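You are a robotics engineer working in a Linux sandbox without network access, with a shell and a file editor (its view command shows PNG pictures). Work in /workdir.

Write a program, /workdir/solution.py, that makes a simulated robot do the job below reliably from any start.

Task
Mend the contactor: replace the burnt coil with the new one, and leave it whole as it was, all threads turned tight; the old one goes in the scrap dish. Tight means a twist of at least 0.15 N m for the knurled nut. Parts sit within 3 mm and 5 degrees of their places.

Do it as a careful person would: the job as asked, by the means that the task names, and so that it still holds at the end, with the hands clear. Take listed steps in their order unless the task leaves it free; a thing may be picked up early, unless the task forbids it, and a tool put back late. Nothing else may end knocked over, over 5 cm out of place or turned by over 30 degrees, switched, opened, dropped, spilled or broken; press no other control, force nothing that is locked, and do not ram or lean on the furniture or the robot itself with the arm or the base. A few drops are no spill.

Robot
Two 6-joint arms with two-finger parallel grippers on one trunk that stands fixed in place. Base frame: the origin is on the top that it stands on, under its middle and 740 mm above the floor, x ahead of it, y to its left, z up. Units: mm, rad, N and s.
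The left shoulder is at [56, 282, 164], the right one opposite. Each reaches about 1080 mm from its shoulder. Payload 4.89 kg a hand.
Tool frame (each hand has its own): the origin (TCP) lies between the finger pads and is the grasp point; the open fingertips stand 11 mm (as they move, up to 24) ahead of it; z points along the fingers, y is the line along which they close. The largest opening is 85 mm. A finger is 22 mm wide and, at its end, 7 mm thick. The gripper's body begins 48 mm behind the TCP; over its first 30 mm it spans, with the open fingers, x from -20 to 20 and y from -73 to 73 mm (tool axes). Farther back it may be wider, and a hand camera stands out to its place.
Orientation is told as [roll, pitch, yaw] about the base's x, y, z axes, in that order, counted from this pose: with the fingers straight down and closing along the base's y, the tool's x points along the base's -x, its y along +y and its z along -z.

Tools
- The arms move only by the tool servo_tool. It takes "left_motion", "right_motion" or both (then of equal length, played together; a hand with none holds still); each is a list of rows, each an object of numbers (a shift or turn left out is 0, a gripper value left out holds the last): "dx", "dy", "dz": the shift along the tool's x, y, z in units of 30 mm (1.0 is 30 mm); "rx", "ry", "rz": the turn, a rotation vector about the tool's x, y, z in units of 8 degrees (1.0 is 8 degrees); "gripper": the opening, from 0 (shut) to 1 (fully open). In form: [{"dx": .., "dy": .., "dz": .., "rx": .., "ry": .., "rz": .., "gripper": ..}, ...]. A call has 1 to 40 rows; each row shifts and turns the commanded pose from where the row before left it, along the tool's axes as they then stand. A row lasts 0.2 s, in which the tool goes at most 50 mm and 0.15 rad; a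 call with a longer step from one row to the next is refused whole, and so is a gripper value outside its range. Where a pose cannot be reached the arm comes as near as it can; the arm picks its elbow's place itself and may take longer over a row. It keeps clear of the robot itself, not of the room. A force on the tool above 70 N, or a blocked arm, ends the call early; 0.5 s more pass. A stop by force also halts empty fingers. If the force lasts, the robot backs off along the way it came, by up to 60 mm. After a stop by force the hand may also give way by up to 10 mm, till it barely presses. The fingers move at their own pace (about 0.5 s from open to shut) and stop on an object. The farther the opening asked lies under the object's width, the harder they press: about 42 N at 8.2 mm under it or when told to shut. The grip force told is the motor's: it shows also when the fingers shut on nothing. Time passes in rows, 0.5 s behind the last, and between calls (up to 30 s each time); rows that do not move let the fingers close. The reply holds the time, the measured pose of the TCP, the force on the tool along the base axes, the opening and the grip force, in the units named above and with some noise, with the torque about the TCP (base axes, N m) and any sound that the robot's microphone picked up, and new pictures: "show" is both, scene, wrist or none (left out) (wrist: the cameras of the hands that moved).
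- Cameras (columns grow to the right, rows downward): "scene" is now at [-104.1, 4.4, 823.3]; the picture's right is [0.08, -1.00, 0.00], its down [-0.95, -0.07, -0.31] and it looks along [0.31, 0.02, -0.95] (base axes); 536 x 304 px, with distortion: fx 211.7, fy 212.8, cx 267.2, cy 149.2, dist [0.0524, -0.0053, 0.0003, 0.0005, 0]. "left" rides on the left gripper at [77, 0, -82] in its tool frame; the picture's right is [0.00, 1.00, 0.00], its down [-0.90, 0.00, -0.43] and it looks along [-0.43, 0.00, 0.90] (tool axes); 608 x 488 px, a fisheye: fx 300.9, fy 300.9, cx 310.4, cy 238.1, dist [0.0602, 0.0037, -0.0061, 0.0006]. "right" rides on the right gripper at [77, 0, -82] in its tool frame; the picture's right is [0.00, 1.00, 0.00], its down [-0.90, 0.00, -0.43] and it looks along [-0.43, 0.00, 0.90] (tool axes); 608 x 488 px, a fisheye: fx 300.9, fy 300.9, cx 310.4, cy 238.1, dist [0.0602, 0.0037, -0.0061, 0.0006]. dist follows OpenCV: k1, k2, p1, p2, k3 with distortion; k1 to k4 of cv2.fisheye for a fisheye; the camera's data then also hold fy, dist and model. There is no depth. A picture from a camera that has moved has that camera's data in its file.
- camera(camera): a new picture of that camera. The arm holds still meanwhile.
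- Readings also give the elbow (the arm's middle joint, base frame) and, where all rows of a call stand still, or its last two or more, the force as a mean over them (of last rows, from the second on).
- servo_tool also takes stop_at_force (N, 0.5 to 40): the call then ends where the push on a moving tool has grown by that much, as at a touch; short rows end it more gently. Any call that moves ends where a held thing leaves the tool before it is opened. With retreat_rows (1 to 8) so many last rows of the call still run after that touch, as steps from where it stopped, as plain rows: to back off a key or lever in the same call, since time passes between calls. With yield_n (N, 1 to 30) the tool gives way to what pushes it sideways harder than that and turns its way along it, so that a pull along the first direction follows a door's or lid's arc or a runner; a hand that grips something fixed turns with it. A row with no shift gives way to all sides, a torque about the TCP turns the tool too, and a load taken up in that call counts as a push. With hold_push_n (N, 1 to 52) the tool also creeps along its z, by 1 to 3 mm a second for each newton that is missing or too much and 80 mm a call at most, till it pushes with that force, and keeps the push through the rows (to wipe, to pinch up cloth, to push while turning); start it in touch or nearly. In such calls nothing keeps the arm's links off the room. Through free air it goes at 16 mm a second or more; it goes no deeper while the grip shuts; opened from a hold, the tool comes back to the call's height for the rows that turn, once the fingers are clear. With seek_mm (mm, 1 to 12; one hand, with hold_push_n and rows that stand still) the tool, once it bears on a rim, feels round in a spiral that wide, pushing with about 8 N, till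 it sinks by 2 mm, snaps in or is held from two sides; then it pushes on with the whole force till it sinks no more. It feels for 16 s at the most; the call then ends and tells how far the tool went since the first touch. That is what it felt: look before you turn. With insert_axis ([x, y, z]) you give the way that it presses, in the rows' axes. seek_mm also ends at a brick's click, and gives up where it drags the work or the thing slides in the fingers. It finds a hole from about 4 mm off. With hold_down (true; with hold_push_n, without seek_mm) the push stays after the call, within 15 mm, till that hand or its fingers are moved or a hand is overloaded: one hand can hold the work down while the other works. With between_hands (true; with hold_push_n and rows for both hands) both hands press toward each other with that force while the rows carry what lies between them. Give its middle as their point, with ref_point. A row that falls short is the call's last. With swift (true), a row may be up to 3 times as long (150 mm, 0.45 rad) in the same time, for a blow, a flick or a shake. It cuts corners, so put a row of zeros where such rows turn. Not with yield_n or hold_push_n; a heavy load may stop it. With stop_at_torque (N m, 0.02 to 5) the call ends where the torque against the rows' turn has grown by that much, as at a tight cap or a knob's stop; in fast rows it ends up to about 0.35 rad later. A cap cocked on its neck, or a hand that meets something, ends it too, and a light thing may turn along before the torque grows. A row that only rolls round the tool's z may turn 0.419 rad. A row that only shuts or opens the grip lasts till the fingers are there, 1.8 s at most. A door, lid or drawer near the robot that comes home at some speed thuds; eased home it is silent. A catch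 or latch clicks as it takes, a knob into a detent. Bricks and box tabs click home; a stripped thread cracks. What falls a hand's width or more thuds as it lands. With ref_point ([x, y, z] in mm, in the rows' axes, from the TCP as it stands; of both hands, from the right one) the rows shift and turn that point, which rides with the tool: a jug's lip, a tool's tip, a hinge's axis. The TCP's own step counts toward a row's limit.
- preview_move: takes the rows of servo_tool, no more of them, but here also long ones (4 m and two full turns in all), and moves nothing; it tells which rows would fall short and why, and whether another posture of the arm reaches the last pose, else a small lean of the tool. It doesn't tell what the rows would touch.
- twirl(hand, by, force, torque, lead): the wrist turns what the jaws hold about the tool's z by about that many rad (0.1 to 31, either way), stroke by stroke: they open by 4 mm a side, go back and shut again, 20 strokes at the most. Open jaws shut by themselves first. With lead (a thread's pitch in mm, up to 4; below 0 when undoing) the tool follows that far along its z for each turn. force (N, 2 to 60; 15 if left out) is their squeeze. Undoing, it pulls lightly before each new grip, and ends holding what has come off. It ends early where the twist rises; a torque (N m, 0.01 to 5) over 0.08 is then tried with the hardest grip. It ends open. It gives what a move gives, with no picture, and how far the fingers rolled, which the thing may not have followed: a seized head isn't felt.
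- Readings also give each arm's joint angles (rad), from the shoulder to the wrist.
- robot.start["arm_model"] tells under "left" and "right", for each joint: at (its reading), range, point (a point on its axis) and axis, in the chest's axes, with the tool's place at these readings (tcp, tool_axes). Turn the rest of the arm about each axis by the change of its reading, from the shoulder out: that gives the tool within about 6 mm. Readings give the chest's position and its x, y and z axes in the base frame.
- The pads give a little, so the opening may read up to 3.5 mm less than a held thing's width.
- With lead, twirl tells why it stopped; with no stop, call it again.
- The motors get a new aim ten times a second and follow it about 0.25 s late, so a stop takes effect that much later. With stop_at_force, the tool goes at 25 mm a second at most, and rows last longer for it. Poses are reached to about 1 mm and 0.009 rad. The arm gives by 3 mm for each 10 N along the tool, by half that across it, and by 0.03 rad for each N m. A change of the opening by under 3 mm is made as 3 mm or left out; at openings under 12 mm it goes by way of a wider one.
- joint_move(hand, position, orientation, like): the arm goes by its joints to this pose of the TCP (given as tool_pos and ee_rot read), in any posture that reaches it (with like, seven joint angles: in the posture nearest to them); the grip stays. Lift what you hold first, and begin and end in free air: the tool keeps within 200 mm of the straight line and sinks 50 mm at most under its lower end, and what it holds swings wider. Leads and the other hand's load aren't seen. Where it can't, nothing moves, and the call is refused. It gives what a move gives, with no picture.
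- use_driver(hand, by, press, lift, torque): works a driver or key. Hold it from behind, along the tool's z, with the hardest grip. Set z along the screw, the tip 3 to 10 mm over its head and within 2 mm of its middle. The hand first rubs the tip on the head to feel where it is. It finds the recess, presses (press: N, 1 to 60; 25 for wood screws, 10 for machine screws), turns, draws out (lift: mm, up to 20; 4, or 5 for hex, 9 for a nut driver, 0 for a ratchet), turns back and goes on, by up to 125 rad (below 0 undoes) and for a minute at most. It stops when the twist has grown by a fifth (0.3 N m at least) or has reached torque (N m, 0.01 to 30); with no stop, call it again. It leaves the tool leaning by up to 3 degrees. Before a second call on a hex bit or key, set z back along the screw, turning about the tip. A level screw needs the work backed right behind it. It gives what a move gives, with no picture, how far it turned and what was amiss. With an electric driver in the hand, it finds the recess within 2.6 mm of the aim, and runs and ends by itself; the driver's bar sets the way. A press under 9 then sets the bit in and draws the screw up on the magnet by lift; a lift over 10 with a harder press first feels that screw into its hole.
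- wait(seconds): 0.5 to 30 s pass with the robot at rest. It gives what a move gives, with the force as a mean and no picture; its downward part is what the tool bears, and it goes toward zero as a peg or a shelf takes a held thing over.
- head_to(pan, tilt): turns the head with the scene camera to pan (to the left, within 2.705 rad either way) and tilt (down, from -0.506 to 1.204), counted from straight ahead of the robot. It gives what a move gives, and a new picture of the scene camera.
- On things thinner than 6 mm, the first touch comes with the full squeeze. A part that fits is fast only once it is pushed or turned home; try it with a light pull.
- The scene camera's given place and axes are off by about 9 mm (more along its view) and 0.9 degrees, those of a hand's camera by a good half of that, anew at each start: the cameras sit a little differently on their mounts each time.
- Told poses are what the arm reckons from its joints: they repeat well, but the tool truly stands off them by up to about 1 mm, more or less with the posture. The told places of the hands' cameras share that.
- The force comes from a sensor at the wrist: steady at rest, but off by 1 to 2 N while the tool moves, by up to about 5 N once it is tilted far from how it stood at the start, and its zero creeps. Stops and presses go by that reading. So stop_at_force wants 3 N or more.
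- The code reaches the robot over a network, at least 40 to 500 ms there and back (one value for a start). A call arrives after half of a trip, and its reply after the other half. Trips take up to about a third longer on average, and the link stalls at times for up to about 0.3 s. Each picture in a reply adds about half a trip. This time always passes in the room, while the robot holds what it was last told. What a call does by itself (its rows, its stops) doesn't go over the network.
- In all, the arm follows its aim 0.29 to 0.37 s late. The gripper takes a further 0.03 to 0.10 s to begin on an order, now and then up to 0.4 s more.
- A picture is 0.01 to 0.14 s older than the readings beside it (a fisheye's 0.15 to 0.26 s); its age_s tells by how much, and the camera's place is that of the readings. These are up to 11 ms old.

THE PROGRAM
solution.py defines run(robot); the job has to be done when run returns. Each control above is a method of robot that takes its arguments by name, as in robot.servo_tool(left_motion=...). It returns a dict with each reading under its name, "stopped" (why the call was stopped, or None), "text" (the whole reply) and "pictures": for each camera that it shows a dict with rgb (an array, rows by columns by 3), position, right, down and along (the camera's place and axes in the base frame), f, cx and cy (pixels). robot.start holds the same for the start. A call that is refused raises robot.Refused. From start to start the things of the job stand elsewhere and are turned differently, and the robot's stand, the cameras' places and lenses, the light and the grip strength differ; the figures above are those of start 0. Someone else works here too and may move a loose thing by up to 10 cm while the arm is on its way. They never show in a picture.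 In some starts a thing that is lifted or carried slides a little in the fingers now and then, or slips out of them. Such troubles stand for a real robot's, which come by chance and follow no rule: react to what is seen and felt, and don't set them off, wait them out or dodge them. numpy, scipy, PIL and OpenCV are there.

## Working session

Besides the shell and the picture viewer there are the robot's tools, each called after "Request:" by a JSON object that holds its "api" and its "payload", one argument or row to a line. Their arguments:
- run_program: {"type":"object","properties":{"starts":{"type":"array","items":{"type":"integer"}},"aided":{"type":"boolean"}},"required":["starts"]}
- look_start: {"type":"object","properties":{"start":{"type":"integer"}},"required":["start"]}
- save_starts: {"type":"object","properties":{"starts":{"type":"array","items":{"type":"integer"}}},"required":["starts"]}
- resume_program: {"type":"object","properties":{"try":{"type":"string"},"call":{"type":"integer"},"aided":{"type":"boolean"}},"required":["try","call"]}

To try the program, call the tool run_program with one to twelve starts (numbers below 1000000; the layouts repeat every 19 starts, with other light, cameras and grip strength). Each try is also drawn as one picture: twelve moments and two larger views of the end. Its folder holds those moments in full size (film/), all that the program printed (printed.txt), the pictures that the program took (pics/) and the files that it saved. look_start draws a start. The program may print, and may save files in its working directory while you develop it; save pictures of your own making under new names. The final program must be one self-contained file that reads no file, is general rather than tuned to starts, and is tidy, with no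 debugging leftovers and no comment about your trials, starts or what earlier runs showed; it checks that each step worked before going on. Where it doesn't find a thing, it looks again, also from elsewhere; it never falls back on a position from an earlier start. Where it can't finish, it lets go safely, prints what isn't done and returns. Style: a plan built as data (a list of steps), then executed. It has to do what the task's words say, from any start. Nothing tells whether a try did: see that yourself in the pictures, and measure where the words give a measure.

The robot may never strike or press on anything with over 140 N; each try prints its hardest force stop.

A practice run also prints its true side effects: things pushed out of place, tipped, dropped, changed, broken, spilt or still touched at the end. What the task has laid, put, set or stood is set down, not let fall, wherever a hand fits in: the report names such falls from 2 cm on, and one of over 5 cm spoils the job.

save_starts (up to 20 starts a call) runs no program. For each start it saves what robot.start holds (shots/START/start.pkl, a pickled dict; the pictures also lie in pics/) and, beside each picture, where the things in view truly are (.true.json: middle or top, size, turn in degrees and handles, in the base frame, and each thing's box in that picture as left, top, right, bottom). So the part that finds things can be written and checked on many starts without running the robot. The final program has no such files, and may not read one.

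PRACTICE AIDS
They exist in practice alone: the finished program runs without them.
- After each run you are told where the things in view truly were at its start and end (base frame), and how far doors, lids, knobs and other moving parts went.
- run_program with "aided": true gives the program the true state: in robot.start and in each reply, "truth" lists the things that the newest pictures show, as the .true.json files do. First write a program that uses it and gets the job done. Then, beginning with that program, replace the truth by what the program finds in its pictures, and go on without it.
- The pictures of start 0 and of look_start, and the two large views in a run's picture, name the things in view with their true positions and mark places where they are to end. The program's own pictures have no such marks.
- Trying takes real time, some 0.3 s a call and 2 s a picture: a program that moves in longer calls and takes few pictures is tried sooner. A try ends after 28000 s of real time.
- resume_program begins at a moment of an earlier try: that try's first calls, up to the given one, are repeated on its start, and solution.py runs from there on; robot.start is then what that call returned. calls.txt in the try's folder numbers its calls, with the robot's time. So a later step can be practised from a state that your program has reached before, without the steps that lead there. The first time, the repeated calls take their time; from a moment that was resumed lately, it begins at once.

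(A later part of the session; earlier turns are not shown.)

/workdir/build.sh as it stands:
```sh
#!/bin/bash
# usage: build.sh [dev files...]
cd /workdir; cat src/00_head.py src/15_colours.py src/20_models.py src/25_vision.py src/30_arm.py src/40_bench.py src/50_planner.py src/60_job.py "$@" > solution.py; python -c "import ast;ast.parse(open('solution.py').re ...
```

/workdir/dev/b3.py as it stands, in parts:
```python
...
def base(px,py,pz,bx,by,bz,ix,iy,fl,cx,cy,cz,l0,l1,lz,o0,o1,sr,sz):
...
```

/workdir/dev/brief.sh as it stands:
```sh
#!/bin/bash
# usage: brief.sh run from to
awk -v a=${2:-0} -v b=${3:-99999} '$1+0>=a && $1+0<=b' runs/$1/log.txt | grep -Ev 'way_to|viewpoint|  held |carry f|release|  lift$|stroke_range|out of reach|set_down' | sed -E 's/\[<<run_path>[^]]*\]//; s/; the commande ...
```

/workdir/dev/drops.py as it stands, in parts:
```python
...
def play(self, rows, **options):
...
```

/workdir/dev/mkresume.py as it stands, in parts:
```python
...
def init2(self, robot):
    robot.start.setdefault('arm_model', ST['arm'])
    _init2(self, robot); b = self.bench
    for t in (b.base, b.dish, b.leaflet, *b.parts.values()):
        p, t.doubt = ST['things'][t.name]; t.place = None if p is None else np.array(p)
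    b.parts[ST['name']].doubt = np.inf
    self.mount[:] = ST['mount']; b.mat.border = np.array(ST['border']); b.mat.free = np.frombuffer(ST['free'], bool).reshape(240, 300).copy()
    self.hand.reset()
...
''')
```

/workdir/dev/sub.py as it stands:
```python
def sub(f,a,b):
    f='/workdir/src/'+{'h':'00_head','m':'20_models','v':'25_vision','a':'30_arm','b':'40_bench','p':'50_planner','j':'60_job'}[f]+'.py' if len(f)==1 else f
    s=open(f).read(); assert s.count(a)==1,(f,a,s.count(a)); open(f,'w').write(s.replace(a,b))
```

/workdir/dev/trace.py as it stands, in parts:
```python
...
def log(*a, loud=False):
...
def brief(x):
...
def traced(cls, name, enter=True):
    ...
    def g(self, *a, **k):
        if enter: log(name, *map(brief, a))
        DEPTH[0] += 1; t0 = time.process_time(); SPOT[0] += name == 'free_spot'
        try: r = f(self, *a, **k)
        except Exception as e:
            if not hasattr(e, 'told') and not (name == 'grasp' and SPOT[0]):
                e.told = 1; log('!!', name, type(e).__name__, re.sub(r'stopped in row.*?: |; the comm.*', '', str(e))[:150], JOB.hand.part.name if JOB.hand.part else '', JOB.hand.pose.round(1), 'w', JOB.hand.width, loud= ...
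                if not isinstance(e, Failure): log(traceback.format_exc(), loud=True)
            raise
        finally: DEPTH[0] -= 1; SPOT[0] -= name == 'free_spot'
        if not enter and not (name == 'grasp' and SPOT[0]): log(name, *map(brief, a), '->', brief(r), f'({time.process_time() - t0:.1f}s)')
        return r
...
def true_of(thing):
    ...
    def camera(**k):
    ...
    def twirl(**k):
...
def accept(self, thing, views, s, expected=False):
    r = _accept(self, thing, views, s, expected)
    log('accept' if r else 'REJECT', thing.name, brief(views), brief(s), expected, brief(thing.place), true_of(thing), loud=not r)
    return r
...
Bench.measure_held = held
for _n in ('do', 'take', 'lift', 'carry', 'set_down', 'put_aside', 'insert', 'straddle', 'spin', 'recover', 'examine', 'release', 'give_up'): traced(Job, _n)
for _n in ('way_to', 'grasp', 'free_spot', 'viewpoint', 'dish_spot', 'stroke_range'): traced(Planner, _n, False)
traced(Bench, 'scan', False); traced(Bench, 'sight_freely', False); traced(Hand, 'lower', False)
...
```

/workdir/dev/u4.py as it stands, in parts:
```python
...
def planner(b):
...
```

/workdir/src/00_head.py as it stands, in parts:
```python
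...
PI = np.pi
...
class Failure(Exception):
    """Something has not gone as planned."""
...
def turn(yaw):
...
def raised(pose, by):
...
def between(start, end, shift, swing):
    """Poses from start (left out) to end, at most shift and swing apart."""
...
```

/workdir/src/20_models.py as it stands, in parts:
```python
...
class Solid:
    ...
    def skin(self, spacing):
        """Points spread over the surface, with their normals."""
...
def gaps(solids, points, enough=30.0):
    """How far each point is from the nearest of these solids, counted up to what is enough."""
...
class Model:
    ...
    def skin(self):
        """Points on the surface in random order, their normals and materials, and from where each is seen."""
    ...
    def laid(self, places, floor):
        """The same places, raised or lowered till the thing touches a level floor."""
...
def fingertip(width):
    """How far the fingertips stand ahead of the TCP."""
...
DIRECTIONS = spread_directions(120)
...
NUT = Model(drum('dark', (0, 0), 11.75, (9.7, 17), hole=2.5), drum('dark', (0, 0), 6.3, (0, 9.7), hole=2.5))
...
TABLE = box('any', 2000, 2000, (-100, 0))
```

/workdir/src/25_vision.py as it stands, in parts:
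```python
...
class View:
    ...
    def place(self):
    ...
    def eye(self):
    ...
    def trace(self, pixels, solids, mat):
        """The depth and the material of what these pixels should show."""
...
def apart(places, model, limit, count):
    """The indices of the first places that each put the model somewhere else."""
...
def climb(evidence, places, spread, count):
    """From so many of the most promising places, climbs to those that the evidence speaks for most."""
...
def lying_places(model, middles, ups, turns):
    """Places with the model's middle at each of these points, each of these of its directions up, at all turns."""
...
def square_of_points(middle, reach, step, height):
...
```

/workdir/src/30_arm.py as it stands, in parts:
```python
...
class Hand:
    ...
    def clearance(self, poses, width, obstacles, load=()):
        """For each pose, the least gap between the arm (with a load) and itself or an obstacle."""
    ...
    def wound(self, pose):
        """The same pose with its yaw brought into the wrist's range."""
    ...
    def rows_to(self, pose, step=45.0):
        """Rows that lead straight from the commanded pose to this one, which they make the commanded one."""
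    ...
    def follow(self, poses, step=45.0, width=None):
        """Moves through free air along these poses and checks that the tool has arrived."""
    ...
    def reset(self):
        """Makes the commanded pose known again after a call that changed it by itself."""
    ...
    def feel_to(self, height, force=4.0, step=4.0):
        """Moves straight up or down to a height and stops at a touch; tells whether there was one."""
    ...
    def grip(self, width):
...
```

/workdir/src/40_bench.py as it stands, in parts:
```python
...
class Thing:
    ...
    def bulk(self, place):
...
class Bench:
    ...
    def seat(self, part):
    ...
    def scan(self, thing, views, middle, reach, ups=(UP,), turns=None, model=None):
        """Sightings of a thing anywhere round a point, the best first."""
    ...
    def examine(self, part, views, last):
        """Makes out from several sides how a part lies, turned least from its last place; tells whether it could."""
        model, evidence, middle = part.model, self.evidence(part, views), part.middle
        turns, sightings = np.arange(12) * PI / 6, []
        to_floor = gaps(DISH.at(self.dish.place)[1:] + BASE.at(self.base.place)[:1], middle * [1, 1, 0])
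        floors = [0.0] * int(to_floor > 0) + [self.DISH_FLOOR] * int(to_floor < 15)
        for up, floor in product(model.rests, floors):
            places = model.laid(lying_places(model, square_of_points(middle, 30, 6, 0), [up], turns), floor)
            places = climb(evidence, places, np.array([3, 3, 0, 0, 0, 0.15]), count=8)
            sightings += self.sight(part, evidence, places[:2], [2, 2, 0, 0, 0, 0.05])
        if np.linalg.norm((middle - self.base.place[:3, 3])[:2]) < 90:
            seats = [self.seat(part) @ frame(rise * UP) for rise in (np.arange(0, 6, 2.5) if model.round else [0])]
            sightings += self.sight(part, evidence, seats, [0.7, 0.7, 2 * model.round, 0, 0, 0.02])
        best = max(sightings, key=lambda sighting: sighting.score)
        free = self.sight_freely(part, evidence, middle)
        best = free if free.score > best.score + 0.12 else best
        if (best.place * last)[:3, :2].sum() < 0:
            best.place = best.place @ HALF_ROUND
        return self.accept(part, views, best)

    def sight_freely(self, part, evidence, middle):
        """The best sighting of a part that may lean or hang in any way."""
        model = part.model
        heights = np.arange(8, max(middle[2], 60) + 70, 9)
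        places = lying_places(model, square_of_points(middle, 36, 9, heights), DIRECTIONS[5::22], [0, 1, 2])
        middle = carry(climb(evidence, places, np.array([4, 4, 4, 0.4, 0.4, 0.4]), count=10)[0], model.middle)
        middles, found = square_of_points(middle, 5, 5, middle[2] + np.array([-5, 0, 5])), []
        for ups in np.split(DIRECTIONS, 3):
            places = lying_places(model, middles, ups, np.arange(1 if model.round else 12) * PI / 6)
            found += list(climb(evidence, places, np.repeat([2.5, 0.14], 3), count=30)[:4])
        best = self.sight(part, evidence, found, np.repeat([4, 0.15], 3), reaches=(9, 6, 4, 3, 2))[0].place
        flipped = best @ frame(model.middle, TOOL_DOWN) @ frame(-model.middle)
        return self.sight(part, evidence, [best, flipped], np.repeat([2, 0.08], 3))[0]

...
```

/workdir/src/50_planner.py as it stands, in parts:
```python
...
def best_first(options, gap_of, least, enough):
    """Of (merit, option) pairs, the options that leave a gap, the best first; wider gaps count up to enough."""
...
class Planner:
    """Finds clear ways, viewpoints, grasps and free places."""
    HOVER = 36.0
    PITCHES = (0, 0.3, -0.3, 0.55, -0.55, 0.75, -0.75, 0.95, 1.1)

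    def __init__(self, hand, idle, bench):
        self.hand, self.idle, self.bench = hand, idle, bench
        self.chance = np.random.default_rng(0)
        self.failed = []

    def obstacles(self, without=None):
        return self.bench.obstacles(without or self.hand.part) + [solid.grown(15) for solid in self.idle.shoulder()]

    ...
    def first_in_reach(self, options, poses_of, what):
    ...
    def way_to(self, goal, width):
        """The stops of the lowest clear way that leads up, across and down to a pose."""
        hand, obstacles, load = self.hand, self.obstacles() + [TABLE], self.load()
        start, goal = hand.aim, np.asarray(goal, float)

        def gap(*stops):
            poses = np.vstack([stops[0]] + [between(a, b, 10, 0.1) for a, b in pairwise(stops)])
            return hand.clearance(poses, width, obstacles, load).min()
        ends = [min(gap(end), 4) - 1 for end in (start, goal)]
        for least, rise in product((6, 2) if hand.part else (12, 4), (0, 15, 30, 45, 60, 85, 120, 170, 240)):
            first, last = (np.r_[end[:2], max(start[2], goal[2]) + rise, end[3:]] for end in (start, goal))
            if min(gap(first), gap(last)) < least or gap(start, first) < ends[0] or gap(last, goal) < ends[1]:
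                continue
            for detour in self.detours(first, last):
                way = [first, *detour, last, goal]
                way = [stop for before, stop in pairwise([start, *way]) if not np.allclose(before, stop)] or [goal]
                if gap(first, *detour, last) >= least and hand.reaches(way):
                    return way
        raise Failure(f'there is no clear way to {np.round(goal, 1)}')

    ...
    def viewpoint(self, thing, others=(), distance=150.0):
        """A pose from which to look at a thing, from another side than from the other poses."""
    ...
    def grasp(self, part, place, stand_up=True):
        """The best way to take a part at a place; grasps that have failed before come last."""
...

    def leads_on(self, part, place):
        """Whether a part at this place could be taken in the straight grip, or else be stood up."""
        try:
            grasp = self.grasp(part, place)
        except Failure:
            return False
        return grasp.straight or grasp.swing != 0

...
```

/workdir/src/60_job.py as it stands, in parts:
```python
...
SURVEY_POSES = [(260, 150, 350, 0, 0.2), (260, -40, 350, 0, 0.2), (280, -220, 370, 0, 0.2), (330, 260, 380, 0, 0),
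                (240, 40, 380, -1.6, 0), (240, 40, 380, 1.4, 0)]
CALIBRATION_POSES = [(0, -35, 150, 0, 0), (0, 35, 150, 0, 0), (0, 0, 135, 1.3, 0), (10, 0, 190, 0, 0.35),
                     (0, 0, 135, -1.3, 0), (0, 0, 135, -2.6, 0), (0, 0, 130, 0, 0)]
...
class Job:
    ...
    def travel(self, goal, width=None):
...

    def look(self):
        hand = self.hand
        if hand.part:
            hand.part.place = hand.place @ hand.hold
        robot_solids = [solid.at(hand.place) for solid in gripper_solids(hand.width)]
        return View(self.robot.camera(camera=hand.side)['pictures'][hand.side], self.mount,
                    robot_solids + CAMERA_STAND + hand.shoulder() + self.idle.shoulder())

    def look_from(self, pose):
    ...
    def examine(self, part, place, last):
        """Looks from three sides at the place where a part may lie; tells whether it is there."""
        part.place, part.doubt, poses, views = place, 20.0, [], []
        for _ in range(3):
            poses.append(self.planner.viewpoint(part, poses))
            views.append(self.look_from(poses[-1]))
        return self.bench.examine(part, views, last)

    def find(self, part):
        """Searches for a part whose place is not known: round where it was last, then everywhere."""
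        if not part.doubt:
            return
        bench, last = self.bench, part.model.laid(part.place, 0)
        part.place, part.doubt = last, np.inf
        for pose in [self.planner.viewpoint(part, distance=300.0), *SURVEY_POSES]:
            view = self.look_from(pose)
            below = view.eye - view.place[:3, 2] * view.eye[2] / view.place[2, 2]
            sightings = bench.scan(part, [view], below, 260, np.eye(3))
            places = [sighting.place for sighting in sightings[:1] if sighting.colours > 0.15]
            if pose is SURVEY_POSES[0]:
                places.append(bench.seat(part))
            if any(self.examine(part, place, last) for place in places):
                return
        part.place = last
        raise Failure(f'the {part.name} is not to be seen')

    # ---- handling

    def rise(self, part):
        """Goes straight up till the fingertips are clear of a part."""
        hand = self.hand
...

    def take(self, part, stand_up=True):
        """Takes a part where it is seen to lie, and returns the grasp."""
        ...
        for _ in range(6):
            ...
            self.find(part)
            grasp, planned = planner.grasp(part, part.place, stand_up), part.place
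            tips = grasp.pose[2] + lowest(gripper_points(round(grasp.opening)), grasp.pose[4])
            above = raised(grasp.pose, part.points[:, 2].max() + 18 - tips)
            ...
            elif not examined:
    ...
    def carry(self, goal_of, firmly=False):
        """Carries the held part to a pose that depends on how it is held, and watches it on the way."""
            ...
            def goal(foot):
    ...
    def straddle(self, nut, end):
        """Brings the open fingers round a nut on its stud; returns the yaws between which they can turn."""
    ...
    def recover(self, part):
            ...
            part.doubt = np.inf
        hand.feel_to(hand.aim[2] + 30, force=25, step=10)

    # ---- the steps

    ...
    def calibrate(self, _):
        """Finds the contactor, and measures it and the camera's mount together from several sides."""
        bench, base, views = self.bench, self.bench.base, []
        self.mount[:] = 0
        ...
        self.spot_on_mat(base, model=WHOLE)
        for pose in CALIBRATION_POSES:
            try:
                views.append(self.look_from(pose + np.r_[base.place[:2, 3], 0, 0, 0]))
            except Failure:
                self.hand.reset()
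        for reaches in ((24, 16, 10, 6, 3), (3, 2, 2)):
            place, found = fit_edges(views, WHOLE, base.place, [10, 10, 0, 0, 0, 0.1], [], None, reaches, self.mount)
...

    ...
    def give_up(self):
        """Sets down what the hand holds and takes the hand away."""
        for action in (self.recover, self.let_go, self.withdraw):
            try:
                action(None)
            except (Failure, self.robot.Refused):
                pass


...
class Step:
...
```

```bash
cd /workdir && cat > tmp/e.py <<'EOF'
exec(open('/workdir/dev/sub.py').read())
sub('b','''        turns, sightings = np.arange(12) * PI / 6, []
''','''        step, turns, sightings = max(model.radius / 5, 6), np.arange(12) * PI / 6, []
''')
sub('b','''square_of_points(middle, 30, 6, 0), [up], turns), floor)
            places = climb(evidence, places, np.array([3, 3, 0, 0, 0, 0.15]), count=8)''','''square_of_points(middle, 5.5 * step, step, 0), [up], turns), floor)
            places = climb(evidence, places, np.array([step / 2, step / 2, 0, 0, 0, 0.15]), count=8)''')
sub('b','''        model = part.model
        heights = np.arange(8, max(middle[2], 60) + 70, 9)
        places = lying_places(model, square_of_points(middle, 36, 9, heights), DIRECTIONS[5::22], [0, 1, 2])
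        middle = carry(climb(evidence, places, np.array([4, 4, 4, 0.4, 0.4, 0.4]), count=10)[0], model.middle)
''','''        model, step = part.model, max(part.model.radius / 4, 9)
        heights = np.arange(8, max(middle[2], 60) + 70, step)
        places = lying_places(model, square_of_points(middle, 4.5 * step, step, heights), DIRECTIONS[5::22], [0, 1, 2])
        middle = carry(climb(evidence, places, np.repeat([step / 2, 0.4], 3), count=10)[0], model.middle)
''')
sub('p','''        for least, rise in product((6, 2) if hand.part else (12, 4), (0, 15, 30, 45, 60, 85, 120, 170, 240)):
            first, last = (np.r_[end[:2], max(start[2], goal[2]) + rise, end[3:]] for end in (start, goal))
''','''        for least, rise in product((6, 2) if hand.part else (12, 4), self.RISES):
            first, last = (np.r_[end[:2], max(start[2], goal[2]) + rise, end[3:]] for end in (start, goal))
''')
sub('p','''    HOVER = 36.0
''','''    HOVER = 36.0
    RISES = (0, 15, 30, 45, 60, 85, 120, 170, 240, -50, -100, -150)
''')
sub('p','''    def leads_on(self''','''    def push_way(self, part):
        """Two poses between which the shut fingers ease a part out of a place where they cannot take it."""
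        hand, obstacles, options = self.hand, self.obstacles(part) + [TABLE], []
        points = carry(part.place, part.model.skin[0])
        for yaw, depth in product(np.arange(12) * PI / 6, (20, 13, 7)):
            ahead, tips = turn(yaw)[:, 0], points[:, 2].max() - depth
            top = points[points[:, 2] > tips]
            beyond = gaps(obstacles[:-1], (part.middle + 70 * ahead) * [1, 1, 0], 60.0)
            for back, side in product((20, 35, 50), (0, PI)):
                start = top.mean(0) + (((top - top.mean(0)) @ ahead).min() - back) * ahead
                start = hand.wound(np.r_[start[:2], tips + fingertip(0), yaw + side, 0])
                options.append((beyond + depth - 0.2 * back, (start, start + np.r_[(back + 30) * ahead, 0, 0])))

        def gap_of(way):
            return min(hand.clearance(between(*way, 8, 1), 0, obstacles).min(),
                       hand.clearance(way[0], 0, [part.bulk(part.place)])[0])
        return self.first_in_reach(best_first(options, gap_of, 2.5, 6), lambda way: way,
                                   f'room for the fingers at the {part.name}')

    def leads_on(self''')
sub('j','''    def look(self):''','''    def venture(self, action, *arguments):
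        """Does something that the job can do without; returns None if it fails."""
        try:
            return action(*arguments)
        except (Failure, self.robot.Refused):
            self.hand.reset()
            return None

    def look(self):''')
sub('j',"part.place, part.doubt, poses, views = place, 20.0, [], []","part.place, part.doubt, poses, views = place, max(part.model.radius - 15, 20), [], []")
a=open('/workdir/src/60_job.py').read()
i=a.index("    def find(self, part):"); j=a.index("    # ---- handling")
sub('j',a[i:j],'''    def candidates(self, part, pose):
        """Looks round from a pose, or from above a part's last place; returns the places where it may lie."""
        view = self.look_from(self.planner.viewpoint(part, distance=300.0) if pose is None else pose)
        below = view.eye - view.place[:3, 2] * view.eye[2] / view.place[2, 2]
        places = np.array([sighting.place for sighting in self.bench.scan(part, [view], below, 260, np.eye(3))
                           if sighting.colours > 0 and sighting.score > 0.4]).reshape(-1, 4, 4)
        return list(places[apart(places, NUT, 70, 2)])

    def find(self, part):
        """Searches for a part whose place is not known: round where it was last, then everywhere."""
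        if not part.doubt:
            return
        last = part.model.laid(part.place, 0)
        for number, pose in enumerate([None, *SURVEY_POSES]):
            part.place, part.doubt = last, np.inf
            places = (self.venture(self.candidates, part, pose) or []) + [self.bench.seat(part)] * (number == 1)
            if any(self.venture(self.examine, part, place, last) for place in places):
                return
        part.place, part.doubt = last, np.inf
        raise Failure(f'the {part.name} is not to be seen')

''')
sub('j','''    def take(self, part, stand_up=True):''','''    def ease_out(self, part):
        """Pushes a part gently out of a place where the fingers cannot get round it."""
        hand = self.hand
        start, end = self.planner.push_way(part)
        self.travel(raised(start, 40), 0)
        self.travel(start)
        part.doubt = np.inf
        hand.play(hand.rows_to(end, 4), stop_at_force=6)
        hand.reset()
        hand.feel_to(hand.aim[2] + 50, force=25, step=10)

    def take(self, part, stand_up=True):''')
sub('j','''            grasp, planned = planner.grasp(part, part.place, stand_up), part.place
''','''            grasp, planned = self.venture(planner.grasp, part, part.place, stand_up), part.place
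            if not grasp:
                self.ease_out(part)
                continue
''')
sub('j','''        hand.feel_to(hand.aim[2] + 30, force=25, step=10)

    # ---- the steps''','''        if hand.aim[2] < 220:
            hand.feel_to(hand.aim[2] + 30, force=25, step=10)

    # ---- the steps''')
sub('j','''        for pose in CALIBRATION_POSES:
            try:
                views.append(self.look_from(pose + np.r_[base.place[:2, 3], 0, 0, 0]))
            except Failure:
                self.hand.reset()
''','''        poses = CALIBRATION_POSES + np.r_[base.place[:2, 3], 0, 0, 0]
        views = [view for pose in poses if (view := self.venture(self.look_from, pose))]
''')
sub('j',"bench, base, views = self.bench, self.bench.base, []","bench, base = self.bench, self.bench.base")
sub('j','''        for action in (self.recover, self.let_go, self.withdraw):
            try:
                action(None)
            except (Failure, self.robot.Refused):
                pass
''','''        for action in (self.recover, self.let_go, self.withdraw):
            self.venture(action, None)
''')
EOF
python tmp/e.py; sed -i "s/'straddle', 'spin', 'recover', 'examine'/'straddle', 'spin', 'recover', 'ease_out', 'examine'/; s/'dish_spot', 'stroke_range'/'dish_spot', 'push_way', 'stroke_range'/" dev/trace.py
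python - <<'EOF'
s=open('/workdir/dev/trace.py').read()
s=s.replace("brief(thing.place), true_of(thing), loud=not r)","true_of(thing if r else replace(thing, place=s.place)), loud=False)")
s=s.replace("JOB.hand.pose.round(1), 'w', JOB.hand.width, loud=True)","JOB.hand.pose.round(), loud='purpose' not in str(e))")
open('/workdir/dev/trace.py','w').write(s)
EOF
export OMP_NUM_THREADS=1; (python dev/regress.py examine 0 2 > tmp/o1 2>&1 & python dev/regress.py examine 1 2 > tmp/o2 2>&1; wait); cat tmp/o1 tmp/o2
```

```text
Still running in the background as job /tmp/bash_jobs.1000/af84fb1fa150 (pid 6932).
```

```bash
cd /workdir && cat tmp/o1 tmp/o2; cat /tmp/bash_jobs.1000/af84fb1fa150/stderr
```

```text
021_start32/d019_examine_near_nut acc 3.2 tilt 91 90 c0.86 e0.29 [266.0, 141.0, 15.0]
023_start35/d134_examine_cover rej 29.7 tilt 142 52 c0.47 e0.11 [281.0, 177.0, 71.0]
023_start36/d146_examine_cover rej 16.4 tilt 97 64 c0.42 e0.12 [250.0, 133.0, 71.0]
94 of 97
021_start32/d015_examine_near_nut acc 3.3 tilt 91 90 c0.86 e0.29 [266.0, 141.0, 15.0]
023_start35/d123_examine_cover rej 12.0 tilt 145 52 c0.96 e0.18 [281.0, 177.0, 71.0]
97 of 99
```

```bash
cd /workdir && grep -E " (1263.5|1263.4|1263.6) s" runs/023_start36/calls.txt; grep -E " (844.5|844.4|844.6) s" runs/023_start35/calls.txt; python dev/mkresume.py runs/023_start36/d131_examine_cover.pkl 'put the cover back' && sed -i "s/b.parts\[ST\['name'\]\].doubt = np.inf/b.parts[ST['name']].doubt = np.inf; b.parts[ST['name']].mishap = True/" dev/mkresume.py tmp/resume.py && ./build.sh dev/trace.py tmp/resume.py
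```

```text
540 1263.5 s servo_tool
438 844.5 s servo_tool
439 844.6 s camera
2062 solution.py
```

Request:
{"api": "resume_program", "payload": {
  "try": "023_start36",
  "call": 540,
  "aided": true
}}

```text
start 36: the program ran to its end; ended at 1926 s after 323 calls; force stops 0; side effects: none; picture: runs/024_start36/film.png
truly, at the start (base frame, mm): new coil middle [165.0, 180.0, 14.0], turned 38.0 degrees; contactor cover middle [260.0, 90.0, 55.0], turned -90.0 degrees; knurled nut middle [229.0, 109.0, 95.0], turned -90.0 degrees; knurled nut middle [291.0, 71.0, 95.0], turned -90.0 degrees; con scrap top [176.0, -125.0, 4.0], turned 176.0 degrees; contactor leaflet middle [490.0, 1.0, 133.0], turned -95.0 degrees
truly, at the end (base frame, mm): contactor cover middle [260.0, 90.0, 55.0], turned -90.0 degrees; knurled nut middle [229.0, 109.0, 95.0], turned 166.0 degrees; knurled nut middle [291.0, 71.0, 95.0], turned 84.0 degrees; burnt coil middle [174.0, -129.0, 18.0], turned -38.0 degrees; con scrap top [176.0, -125.0, 4.0], turned 176.0 degrees; scrap dish middle [176.0, -125.0, 14.0], turned 176.0 degrees; contactor leaflet middle [490.0, 1.0, 133.0], turned -95.0 degrees
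1284.2 !! grasp Failure there is no room for the fingers round the cover  [214. 128. 131.   1.  -0.]
The contactor is mended.
1926.3 end cpu 130 views 55 mount [-2.16  3.02  0.95 -0.    0.    0.  ]
```

```bash
cd /workdir && dev/brief.sh 024_start36 1260 1640 | grep -vE "scan|sight_freely|examine|free_spot" | cut -c1-170 | head -60
```

```text
1264.5 do put the cover back
1284.2 accept cover [v2 v3 v4] S(P([252. 106.1 57.7] yaw -163 tilt 63) c0.84 e0.64) False err [-0. 0.6 -0. ] true tilt 63 yaw 50.0
1284.2 take cover
1284.2 !! grasp Failure there is no room for the fingers round the cover [214. 128. 131. 1. -0.]
1306.5 ease_out cover
1306.5 push_way cover -> [[230.81 96.91 133.99 1.57 0. ] [230.81 146.91 133.99 1.57 0. ]]
1342.6 accept cover [v6 v7 v8] S(P([175.6 219.8 62.2] yaw 25 tilt 180) c1.59 e0.51) False 
1342.6 grasp cover P([175.6 219.8 62.2] yaw 25 tilt 180) True -> Grasp([189.05 225.93 46.99 0.43 0.75] open 72 w 56 swing -1.57 False)
1362.3 accept cover [v9] S(P([175.9 220.1 62.2] yaw 25 tilt 180) c1.76 e0.59) True 
1370.0 lower 46.99 46.99 -> 0.21
1374.1 put_aside -1.57
1386.1 lower 54.87 25.87 -> 0.33
1412.3 accept cover [v11 v12 v13] S(P([199.9 237.8 40.3] yaw -47 tilt 90) c1.24 e0.64) False err [-0.2 0.8 0.4] true tilt 90 yaw 225.0
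1445.6 accept armature [v15 v16 v17] S(P([259.2 90.1 38. ] yaw 4 tilt 0) c0.22 e0.29) False err [0.2 0.1 0. ] true tilt 0 yaw 6.0
1445.6 take armature
1445.6 grasp armature P([259.2 90.1 38. ] yaw 4 tilt 0) True -> Grasp([259.25 90.12 71. 0.08 0. ] open 56 w 40 swing 0.00 True)
1475.0 accept armature [v18] S(P([259. 89.9 38. ] yaw 6 tilt 0) c0.47 e0.34) True err [-0. -0.1 0. ] true tilt 0 yaw 6.0
1482.1 lower 71.00 71.00 -> 0.20
1485.5 insert armature
1496.7 lower 70.92 66.92 -> 0.18
1499.8 accept armature [v22] S(P([259.9 89.3 38. ] yaw -0 tilt 0) c0.47 e0.36) True err [-1.1 -0.7 -0. ] true tilt 0 yaw 0.0
1499.8 take cover
1499.8 grasp cover P([199.9 237.8 40.3] yaw -47 tilt 90) True -> Grasp([229.75 267.75 58.74 -2.36 -0.55] open 73 w 56 swing 1.57 False)
1507.3 REJECT cover [v23] S(P([182.1 261.8 40.3] yaw -46 tilt 90) c-0.09 e0.02) False err [-37.2 -48.9 0.4] true tilt 90 yaw 228.0
1526.2 accept cover [v25 v26 v27] S(P([220.2 310.8 40.3] yaw -44 tilt 90) c1.30 e0.63) False err [0. 0.8 0.4] true tilt 90 yaw 228.0
1526.2 grasp cover P([220.2 310.8 40.3] yaw -44 tilt 90) True -> Grasp([250.88 344.64 56.13 0.83 0.75] open 73 w 56 swing -1.57 False)
1544.2 accept cover [v28] S(P([220.7 311.6 40.3] yaw -44 tilt 90) c0.97 e0.71) True err [0.6 1.5 0.4] true tilt 90 yaw 228.0
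1552.4 lower 56.13 56.13 -> 0.27
1556.5 put_aside -1.57
1579.2 lower 45.71 23.62 -> 1.19
1602.0 accept cover [v30 v31 v32] S(P([298.4 376.2 0. ] yaw -0 tilt 0) c1.35 e0.74) False err [-0.6 0.2 0. ] true tilt 0 yaw 0.0
1602.0 take cover
1602.0 grasp cover P([298.4 376.2 0. ] yaw -0 tilt 0) True -> Grasp([298.36 376.2 47. -0. 0. ] open 72 w 56 swing 0.00 True)
1619.7 accept cover [v33] S(P([298.6 376.3 0. ] yaw -0 tilt 0) c1.38 e0.71) True err [-0.4 0.3 0. ] true tilt 0 yaw 0.0
1627.0 lower 47.00 47.00 -> 0.00
1631.2 insert cover
```

```bash
cd /workdir && tail -3 runs/023_start41/calls.txt; ls runs/023_start41/*.pkl | tail -2; grep twirl runs/023_start41/log.txt | cut -c1-330; python dev/mkresume.py $(ls runs/023_start41/*examine*.pkl | tail -1) 'take the hand away' && cat > tmp/tight.py <<'EOF'

def probe(self, nut):
    b, hand = self.bench, self.hand
    for p in b.parts.values():
        if p.name != 'burnt coil': p.place, p.doubt = b.seat(p), 0.0
    b.parts['burnt coil'].doubt = np.inf
    low, high = self.straddle(nut, 1)
    hand.follow([np.r_[hand.aim[:3], (low + high) / 2, 0]]); hand.grip(0)
    zero = hand.reply['left_torque'][2]; y0 = hand.pose[3]; out = []
    for d in SEQ[nut.name]:
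        hand.play(hand.rows_to(hand.aim + [0, 0, 0, d, 0]) + [{}, {}])
        out.append(f"{hand.pose[3] - y0:.3f}:{hand.reply['left_torque'][2] - zero:.2f}")
    print(nut.name, ' '.join(out))
    hand.grip(40); self.rise(nut)
SEQ = {'near nut': [-0.01] * 6 + [0.02] * 16, 'far nut': [0.01] * 8 + [0.03] * 10}
PLAN = [Step(probe, 'near nut', 'a'), Step(probe, 'far nut', 'b')]
EOF
./build.sh dev/trace.py tmp/resume.py tmp/tight.py
```

```text
429 858.9 s camera
430 860.0 s preview_move
431 861.9 s servo_tool
runs/023_start41/d042_scan_burnt_coil.pkl
runs/023_start41/d045_examine_burnt_coil.pkl
 678.0   twirl the twist at the wrist rose to the torque asked for |  0.0, 164.2] chest axes: [[1.0, 0.0, 0.0], [0.0, 1.0, 0.0], [0.0, 0.0, 1.0]] head pan, tilt: [0.164, 1.112] fingers rolled: 8.36 strokes: 6 stopped: the twist at the wrist rose to the torque asked for
 814.0   twirl the twist at the wrist rose to the torque asked for | 0.0, 164.2] chest axes: [[1.0, 0.0, 0.0], [0.0, 1.0, 0.0], [0.0, 0.0, 1.0]] head pan, tilt: [0.164, 1.112] fingers rolled: 8.412 strokes: 5 stopped: the twist at the wrist rose to the torque asked for
2078 solution.py
```

Request:
{"api": "resume_program", "payload": {
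  "try": "023_start41",
  "call": 431,
  "aided": true
}}

```text
start 41: the program ran to its end; ended at 953 s after 65 calls; force stops 0; side effects: none; picture: runs/025_start41/film.png
truly, at the start (base frame, mm): new coil middle [156.0, -18.0, 14.0], turned -32.0 degrees; contactor cover middle [260.0, 90.0, 55.0], turned -90.0 degrees; knurled nut middle [229.0, 109.0, 95.0], turned -90.0 degrees; knurled nut middle [291.0, 71.0, 95.0], turned -90.0 degrees; con scrap top [290.0, -67.0, 4.0], turned -119.0 degrees; contactor leaflet middle [533.0, 115.0, 133.0], turned -92.0 degrees; scrap dish middle [290.0, -67.0, 14.0], turned -119.0 degrees
truly, at the end (base frame, mm): contactor cover middle [260.0, 90.0, 55.0], turned -90.0 degrees; knurled nut middle [229.0, 109.0, 95.0], turned -13.0 degrees; knurled nut middle [291.0, 71.0, 95.0], turned 61.0 degrees; burnt coil middle [290.0, -68.0, 18.0], turned -90.0 degrees; con scrap top [290.0, -67.0, 4.0], turned -119.0 degrees; scrap dish middle [290.0, -67.0, 14.0], turned -119.0 degrees; contactor leaflet middle [533.0, 115.0, 133.0], turned -92.0 degrees
near nut -0.006:0.10 -0.018:0.14 -0.027:0.04 -0.036:0.10 -0.048:0.18 -0.059:0.19 -0.043:-0.05 -0.024:0.15 -0.003:-0.04 0.016:-0.03 0.039:0.11 0.058:0.00 0.079:0.03 0.097:-0.01 0.117:-0.02 0.139:0.00 0.156:0.01 0.180:0.12 0.196:0.07 0.220:0.05 0.238:0.07 0.260:0.07
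far nut 0.005:0.06 0.019:-0.07 0.025:0.12 0.038:0.01 0.045:0.12 0.057:-0.01 0.065:0.03 0.080:0.04 0.103:0.09 0.138:0.09 0.166:0.03 0.201:0.06 0.225:0.02 0.262:0.06 0.286:0.08 0.323:0.16 0.349:0.20 0.375:0.10
The contactor is mended.
952.7 end cpu 2 views 2 mount [ 1.58  1.01 -4.62  0.    0.   -0.01]
```

```bash
cd /workdir && cat > tmp/tight.py <<'EOF'

def probe(self, nut):
    b, hand = self.bench, self.hand
    for p in b.parts.values():
        if p.name != 'burnt coil': p.place, p.doubt = b.seat(p), 0.0
    b.parts['burnt coil'].doubt = np.inf
    low, high = self.straddle(nut, 1)
    hand.follow([np.r_[hand.aim[:3], (low + high) / 2, 0]])
    def read(tag):
        rs = [self.robot.wait(seconds=0.5) for _ in range(5)]
        T = np.array([r['left_torque'] for r in rs]); F = np.array([r['left_wrist_force'] for r in rs])
        ts = [t for t in self.robot.camera(camera='left')['truth'] if t['name'] == 'knurled nut' and np.linalg.norm(t['centre'] - nut.middle) < 8]
        log('READ', nut.name, tag, f'{hand.pose[3] - y0:.3f}', 'Tz', T[:, 2], 'T', T.mean(0)[:2], 'F', F.mean(0).round(), 'w', hand.width, hand.reply['left_finger_force'], [t['yaw'] for t in ts])
    y0 = hand.pose[3]; read('open'); hand.grip(0); read('shut')
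    for d in SEQ[nut.name]:
        hand.play(hand.rows_to(hand.aim + [0, 0, 0, d, 0]) + [{}, {}]); read('')
    hand.grip(40); read('open'); self.rise(nut)
SEQ = {'near nut': [-0.025] * 12, 'far nut': [0.025] * 8 + [0.1] * 5}
PLAN = [Step(probe, 'near nut', 'a'), Step(probe, 'far nut', 'b')]
EOF
./build.sh dev/trace.py tmp/resume.py tmp/tight.py
```

```text
2081 solution.py
```

Request:
{"api": "resume_program", "payload": {
  "try": "023_start41",
  "call": 431,
  "aided": true
}}

```text
start 41: the program ran to its end; ended at 1104 s after 236 calls; force stops 0; side effects: none; picture: runs/026_start41/film.png
truly, at the start (base frame, mm): new coil middle [156.0, -18.0, 14.0], turned -32.0 degrees; contactor cover middle [260.0, 90.0, 55.0], turned -90.0 degrees; knurled nut middle [229.0, 109.0, 95.0], turned -90.0 degrees; knurled nut middle [291.0, 71.0, 95.0], turned -90.0 degrees; con scrap top [290.0, -67.0, 4.0], turned -119.0 degrees; contactor leaflet middle [533.0, 115.0, 133.0], turned -92.0 degrees; scrap dish middle [290.0, -67.0, 14.0], turned -119.0 degrees
truly, at the end (base frame, mm): contactor cover middle [260.0, 90.0, 55.0], turned -90.0 degrees; knurled nut middle [229.0, 109.0, 95.0], turned -33.0 degrees; knurled nut middle [291.0, 71.0, 95.0], turned 69.0 degrees; burnt coil middle [290.0, -68.0, 18.0], turned -90.0 degrees; con scrap top [290.0, -67.0, 4.0], turned -119.0 degrees; scrap dish middle [290.0, -67.0, 14.0], turned -119.0 degrees; contactor leaflet middle [533.0, 115.0, 133.0], turned -92.0 degrees
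The contactor is mended.
1104.4 end cpu 2 views 2 mount [ 1.58  1.01 -4.62  0.    0.   -0.01]
```

```bash
cd /workdir && grep -h "READ\|SOUND" runs/026_start41/log.txt | sed -E 's/ +/ /g; s/READ//' | cut -c1-150
```

```text
 878.8  near nut open 0.000 Tz [-0.01 -0.01 -0.01 -0.01 -0.01] T [0.04 0.03] F [ 0. -0. -1.] w 38.1 0.1 [-33.0]
 885.4  near nut shut 0.000 Tz [-0.13 -0.16 -0.05 -0.1 -0.13] T [ 0.01 -0.02] F [-2. -3. -1.] w 23.5 35.9 [-33.0]
 892.1  near nut -0.027 Tz [ 0.01 0.05 -0.15 -0.03 0. ] T [0.06 0.06] F [-3. -2. 0.] w 23.5 35.3 [-32.0]
 898.9  near nut -0.053 Tz [-0.16 -0.03 -0.05 0. -0.15] T [ 0.14 -0.11] F [ 0. -1. -0.] w 23.5 35.6 [-32.0]
 905.6  near nut -0.077 Tz [-0.15 -0.15 -0.12 -0.15 0.01] T [ 0.06 -0.05] F [ 0. 0. -1.] w 23.1 35.6 [-31.0]
 912.4  near nut -0.100 Tz [-0.16 -0.09 -0.01 -0.17 -0.15] T [ 0.1 -0.02] F [ 0. -0. -1.] w 23.1 35.8 [-30.0]
 919.3  near nut -0.131 Tz [-0.15 -0.15 -0.08 -0.14 -0.13] T [0.04 0.02] F [ 0. -0. -1.] w 22.8 36.4 [-27.0]
 926.1  near nut -0.149 Tz [-0.1 -0.03 0. -0.03 -0.04] T [ 0.09 -0.09] F [-0. 0. -1.] w 22.4 35.4 [-26.0]
 933.0  near nut -0.175 Tz [-0.11 0.08 -0.09 -0.08 0.06] T [ 0.08 -0.09] F [-0. -0. -1.] w 22.1 36.2 [-27.0]
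 939.8  near nut -0.201 Tz [-0.12 0.04 -0.06 0.01 -0.15] T [ 0.05 -0.04] F [-0. -0. -1.] w 22.1 36.1 [-28.0]
 946.6  near nut -0.220 Tz [-0.14 -0.09 0.13 0.11 0.07] T [ 0.08 -0.01] F [-0. -0. -0.] w 22.1 35.5 [-29.0]
 953.4  near nut -0.248 Tz [-0.07 0.04 -0.1 0.06 0.08] T [ 0.09 -0.13] F [-1. 0. -1.] w 22.1 35.7 [-31.0]
 960.1  near nut -0.273 Tz [-0.11 -0.02 -0.08 -0.14 -0.04] T [ 0.08 -0.1 ] F [ 0. -1. -1.] w 22.1 35.7 [-32.0]
 966.9  near nut -0.299 Tz [ 0. -0.07 0.11 -0.09 -0.11] T [ 0.04 -0.05] F [-0. 0. -0.] w 22.1 35.5 [-33.0]
 973.5  near nut open -0.299 Tz [ 0. -0.01 0. -0.01 0. ] T [ 0.01 -0.01] F [-0. -0. -1.] w 40.1 0.1 [-33.0]
 995.2  far nut open 0.000 Tz [-0.01 -0.01 -0.01 0. -0.01] T [ 0.06 -0.02] F [-0. -0. -1.] w 37.1 0.1 [57.0]
1001.8  far nut shut -0.000 Tz [-0.08 -0.04 0.03 -0.01 -0.08] T [-0.09 0.09] F [-2. -3. -1.] w 23.5 36.0 [57.0]
1008.6  far nut 0.019 Tz [-0.07 -0.14 -0.03 -0.06 -0.18] T [ 0.04 -0.03] F [-4. -1. -1.] w 23.5 36.0 [58.0]
1015.6  far nut 0.046 Tz [-0.15 -0.09 -0.11 -0.11 -0.1 ] T [ 0.08 -0.09] F [-0. -1. -1.] w 23.5 36.4 [59.0]
1022.4  far nut 0.070 Tz [-0.18 -0.07 -0.1 -0.15 -0.04] T [0.16 0.01] F [-0. -1. -0.] w 23.5 35.9 [59.0]
1029.3  far nut 0.094 Tz [ 0.04 -0.17 -0.13 0.01 -0.12] T [0.05 0.04] F [-4. -5. -0.] w 23.5 36.0 [60.0]
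1036.1  far nut 0.119 Tz [ 0.02 0.01 0.05 0.02 -0.07] T [-0.06 0.18] F [-2. -2. -0.] w 23.5 35.3 [60.0]
1043.0  far nut 0.147 Tz [-0.16 0.02 -0.08 -0.09 0.06] T [0.03 0.09] F [-3. -5. -1.] w 23.5 35.8 [60.0]
1049.8  far nut 0.173 Tz [ 0. -0.09 0.03 -0.01 -0.09] T [ 0.12 -0.05] F [-4. -3. -1.] w 23.5 36.1 [61.0]
1056.5  far nut 0.199 Tz [-0.09 0.05 -0.09 -0.03 -0.07] T [0.01 0.05] F [-4. -5. -1.] w 23.5 36.1 [61.0]
1063.4  far nut 0.297 Tz [-0.08 0.02 0.06 0.02 0.06] T [ 0.19 -0.09] F [-4. -3. -0.] w 23.5 36.1 [61.0]
1070.2  far nut 0.400 Tz [0.15 0.13 0.19 0.18 0.18] T [-0.03 0.1 ] F [-4. -5. -1.] w 23.1 35.7 [61.0]
1076.9  far nut 0.498 Tz [ 0.04 0.17 -0.05 0.08 -0.04] T [ 0.08 -0.03] F [-4. -6. -1.] w 22.4 36.2 [61.0]
1083.7  far nut 0.590 Tz [-0.19 -0.07 -0.07 -0.03 -0.16] T [ 0.05 -0.09] F [-1. -5. -1.] w 22.4 36.0 [63.0]
1090.4  far nut 0.695 Tz [-0.16 -0.09 -0.03 -0.03 -0.01] T [0.06 0.06] F [-3. -6. -1.] w 22.4 35.9 [69.0]
1097.4  far nut open 0.700 Tz [-0.01 -0.01 0. -0.01 -0.01] T [ 0.09 -0.01] F [-0. -1. -1.] w 40.1 0.0 [69.0]
```

```bash
cd /workdir && cat > tmp/tight.py <<'EOF'

def probe(self, nut):
    b, hand = self.bench, self.hand
    for p in b.parts.values():
        if p.name != 'burnt coil': p.place, p.doubt = b.seat(p), 0.0
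    b.parts['burnt coil'].doubt = np.inf
    low, high = self.straddle(nut, 1)
    def read(tag):
        ts = [t for t in self.robot.camera(camera='left')['truth'] if t['name'] == 'knurled nut' and np.linalg.norm(t['centre'] - nut.middle) < 8]
        r = hand.reply
        log('READ', nut.name, tag, [t['yaw'] for t in ts], r.get('fingers rolled'), r.get('strokes'), r['stopped'], [r[k] for k in r if 'sound' in k])
    read('begin')
    for by, tq in SEQ[nut.name]:
        hand.reset(); hand.grip(34); hand.follow([np.r_[hand.aim[:3], (low + high) / 2, 0]])
        hand.reply = self.robot.twirl(hand='left', by=by, force=15 if by > 0 else 60, lead=0.8 * np.sign(by), **({'torque': tq} if tq else {})); read(f'{by} {tq}')
    hand.reset(); hand.grip(40); self.rise(nut)
SEQ = {'near nut': [(3, t) for t in (0.25, 0.25, 0.3, 0.35, 0.4, 0.5, 0.6, 0.8, 1.0)],
       'far nut': [(-2.5, None)] + [(5, t) for t in (0.05, 0.08, 0.1, 0.15, 0.15, 0.2, 0.25, 0.25, 0.3, 0.35, 0.4, 0.5)]}
PLAN = [Step(probe, 'near nut', 'a'), Step(probe, 'far nut', 'b')]
EOF
./build.sh dev/trace.py tmp/resume.py tmp/tight.py
```

```text
2081 solution.py
```

Request:
{"api": "resume_program", "payload": {
  "try": "023_start41",
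  "call": 431,
  "aided": true
}}

```text
start 41: the program ran to its end; ended at 1309 s after 135 calls; force stops 0; side effects: none; picture: runs/027_start41/film.png
truly, at the start (base frame, mm): new coil middle [156.0, -18.0, 14.0], turned -32.0 degrees; contactor cover middle [260.0, 90.0, 55.0], turned -90.0 degrees; knurled nut middle [229.0, 109.0, 95.0], turned -90.0 degrees; knurled nut middle [291.0, 71.0, 95.0], turned -90.0 degrees; con scrap top [290.0, -67.0, 4.0], turned -119.0 degrees; contactor leaflet middle [533.0, 115.0, 133.0], turned -92.0 degrees; scrap dish middle [290.0, -67.0, 14.0], turned -119.0 degrees
truly, at the end (base frame, mm): contactor cover middle [260.0, 90.0, 55.0], turned -90.0 degrees; knurled nut middle [229.0, 109.0, 95.0], turned -79.0 degrees; knurled nut middle [291.0, 71.0, 95.0], turned 47.0 degrees; burnt coil middle [290.0, -68.0, 18.0], turned -90.0 degrees; con scrap top [290.0, -67.0, 4.0], turned -119.0 degrees; scrap dish middle [290.0, -67.0, 14.0], turned -119.0 degrees; contactor leaflet middle [533.0, 115.0, 133.0], turned -92.0 degrees
The contactor is mended.
1308.5 end cpu 2 views 2 mount [ 1.58  1.01 -4.62  0.    0.   -0.01]
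```

```bash
cd /workdir && grep -h "READ\|SOUND" runs/027_start41/log.txt | sed -E 's/ +/ /g; s/READ//' | cut -c1-170
```

```text
 876.0  near nut begin [-33.0] None None None []
 893.1  near nut 3 0.25 [-52.0] 0.314 2 the twist at the wrist rose to the torque asked for []
 912.2  near nut 3 0.25 [-63.0] 0.768 2 the twist at the wrist rose to the torque asked for []
 927.0  near nut 3 0.3 [-67.0] 0.0 2 the twist at the wrist rose to the torque asked for []
 941.5  near nut 3 0.35 [-67.0] 0.0 2 the twist at the wrist rose to the torque asked for []
 956.6  near nut 3 0.4 [-68.0] 0.14 2 the twist at the wrist rose to the torque asked for []
 984.1  near nut 3 0.5 [-70.0] 3.002 4 None []
1007.0  near nut 3 0.6 [-74.0] 3.002 3 None []
1028.1  near nut 3 0.8 [-77.0] 3.002 3 None []
1048.6  near nut 3 1.0 [-79.0] 3.002 3 None []
1065.1  far nut begin [58.0] None None None []
1089.7  far nut -2.5 None [171.0] -2.496 3 None []
1108.6  far nut 5 0.05 [101.0] 0.681 2 the twist at the wrist rose to the torque asked for []
1123.7  far nut 5 0.08 [101.0] 0.14 2 the twist at the wrist rose to the torque asked for []
1138.8  far nut 5 0.1 [94.0] 0.0 2 the twist at the wrist rose to the torque asked for []
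1153.9  far nut 5 0.15 [86.0] 0.0 2 the twist at the wrist rose to the torque asked for []
1169.0  far nut 5 0.15 [63.0] 0.14 2 the twist at the wrist rose to the torque asked for []
1183.9  far nut 5 0.2 [60.0] 0.14 2 the twist at the wrist rose to the torque asked for []
1199.5  far nut 5 0.25 [56.0] 0.14 2 the twist at the wrist rose to the torque asked for []
1215.2  far nut 5 0.25 [55.0] 0.14 2 the twist at the wrist rose to the torque asked for []
1231.3  far nut 5 0.3 [53.0] 0.332 2 the twist at the wrist rose to the torque asked for []
1247.4  far nut 5 0.35 [52.0] 0.14 2 the twist at the wrist rose to the torque asked for []
1263.0  far nut 5 0.4 [52.0] 0.349 2 the twist at the wrist rose to the torque asked for []
1304.9  far nut 5 0.5 [47.0] 4.992 6 None []
```

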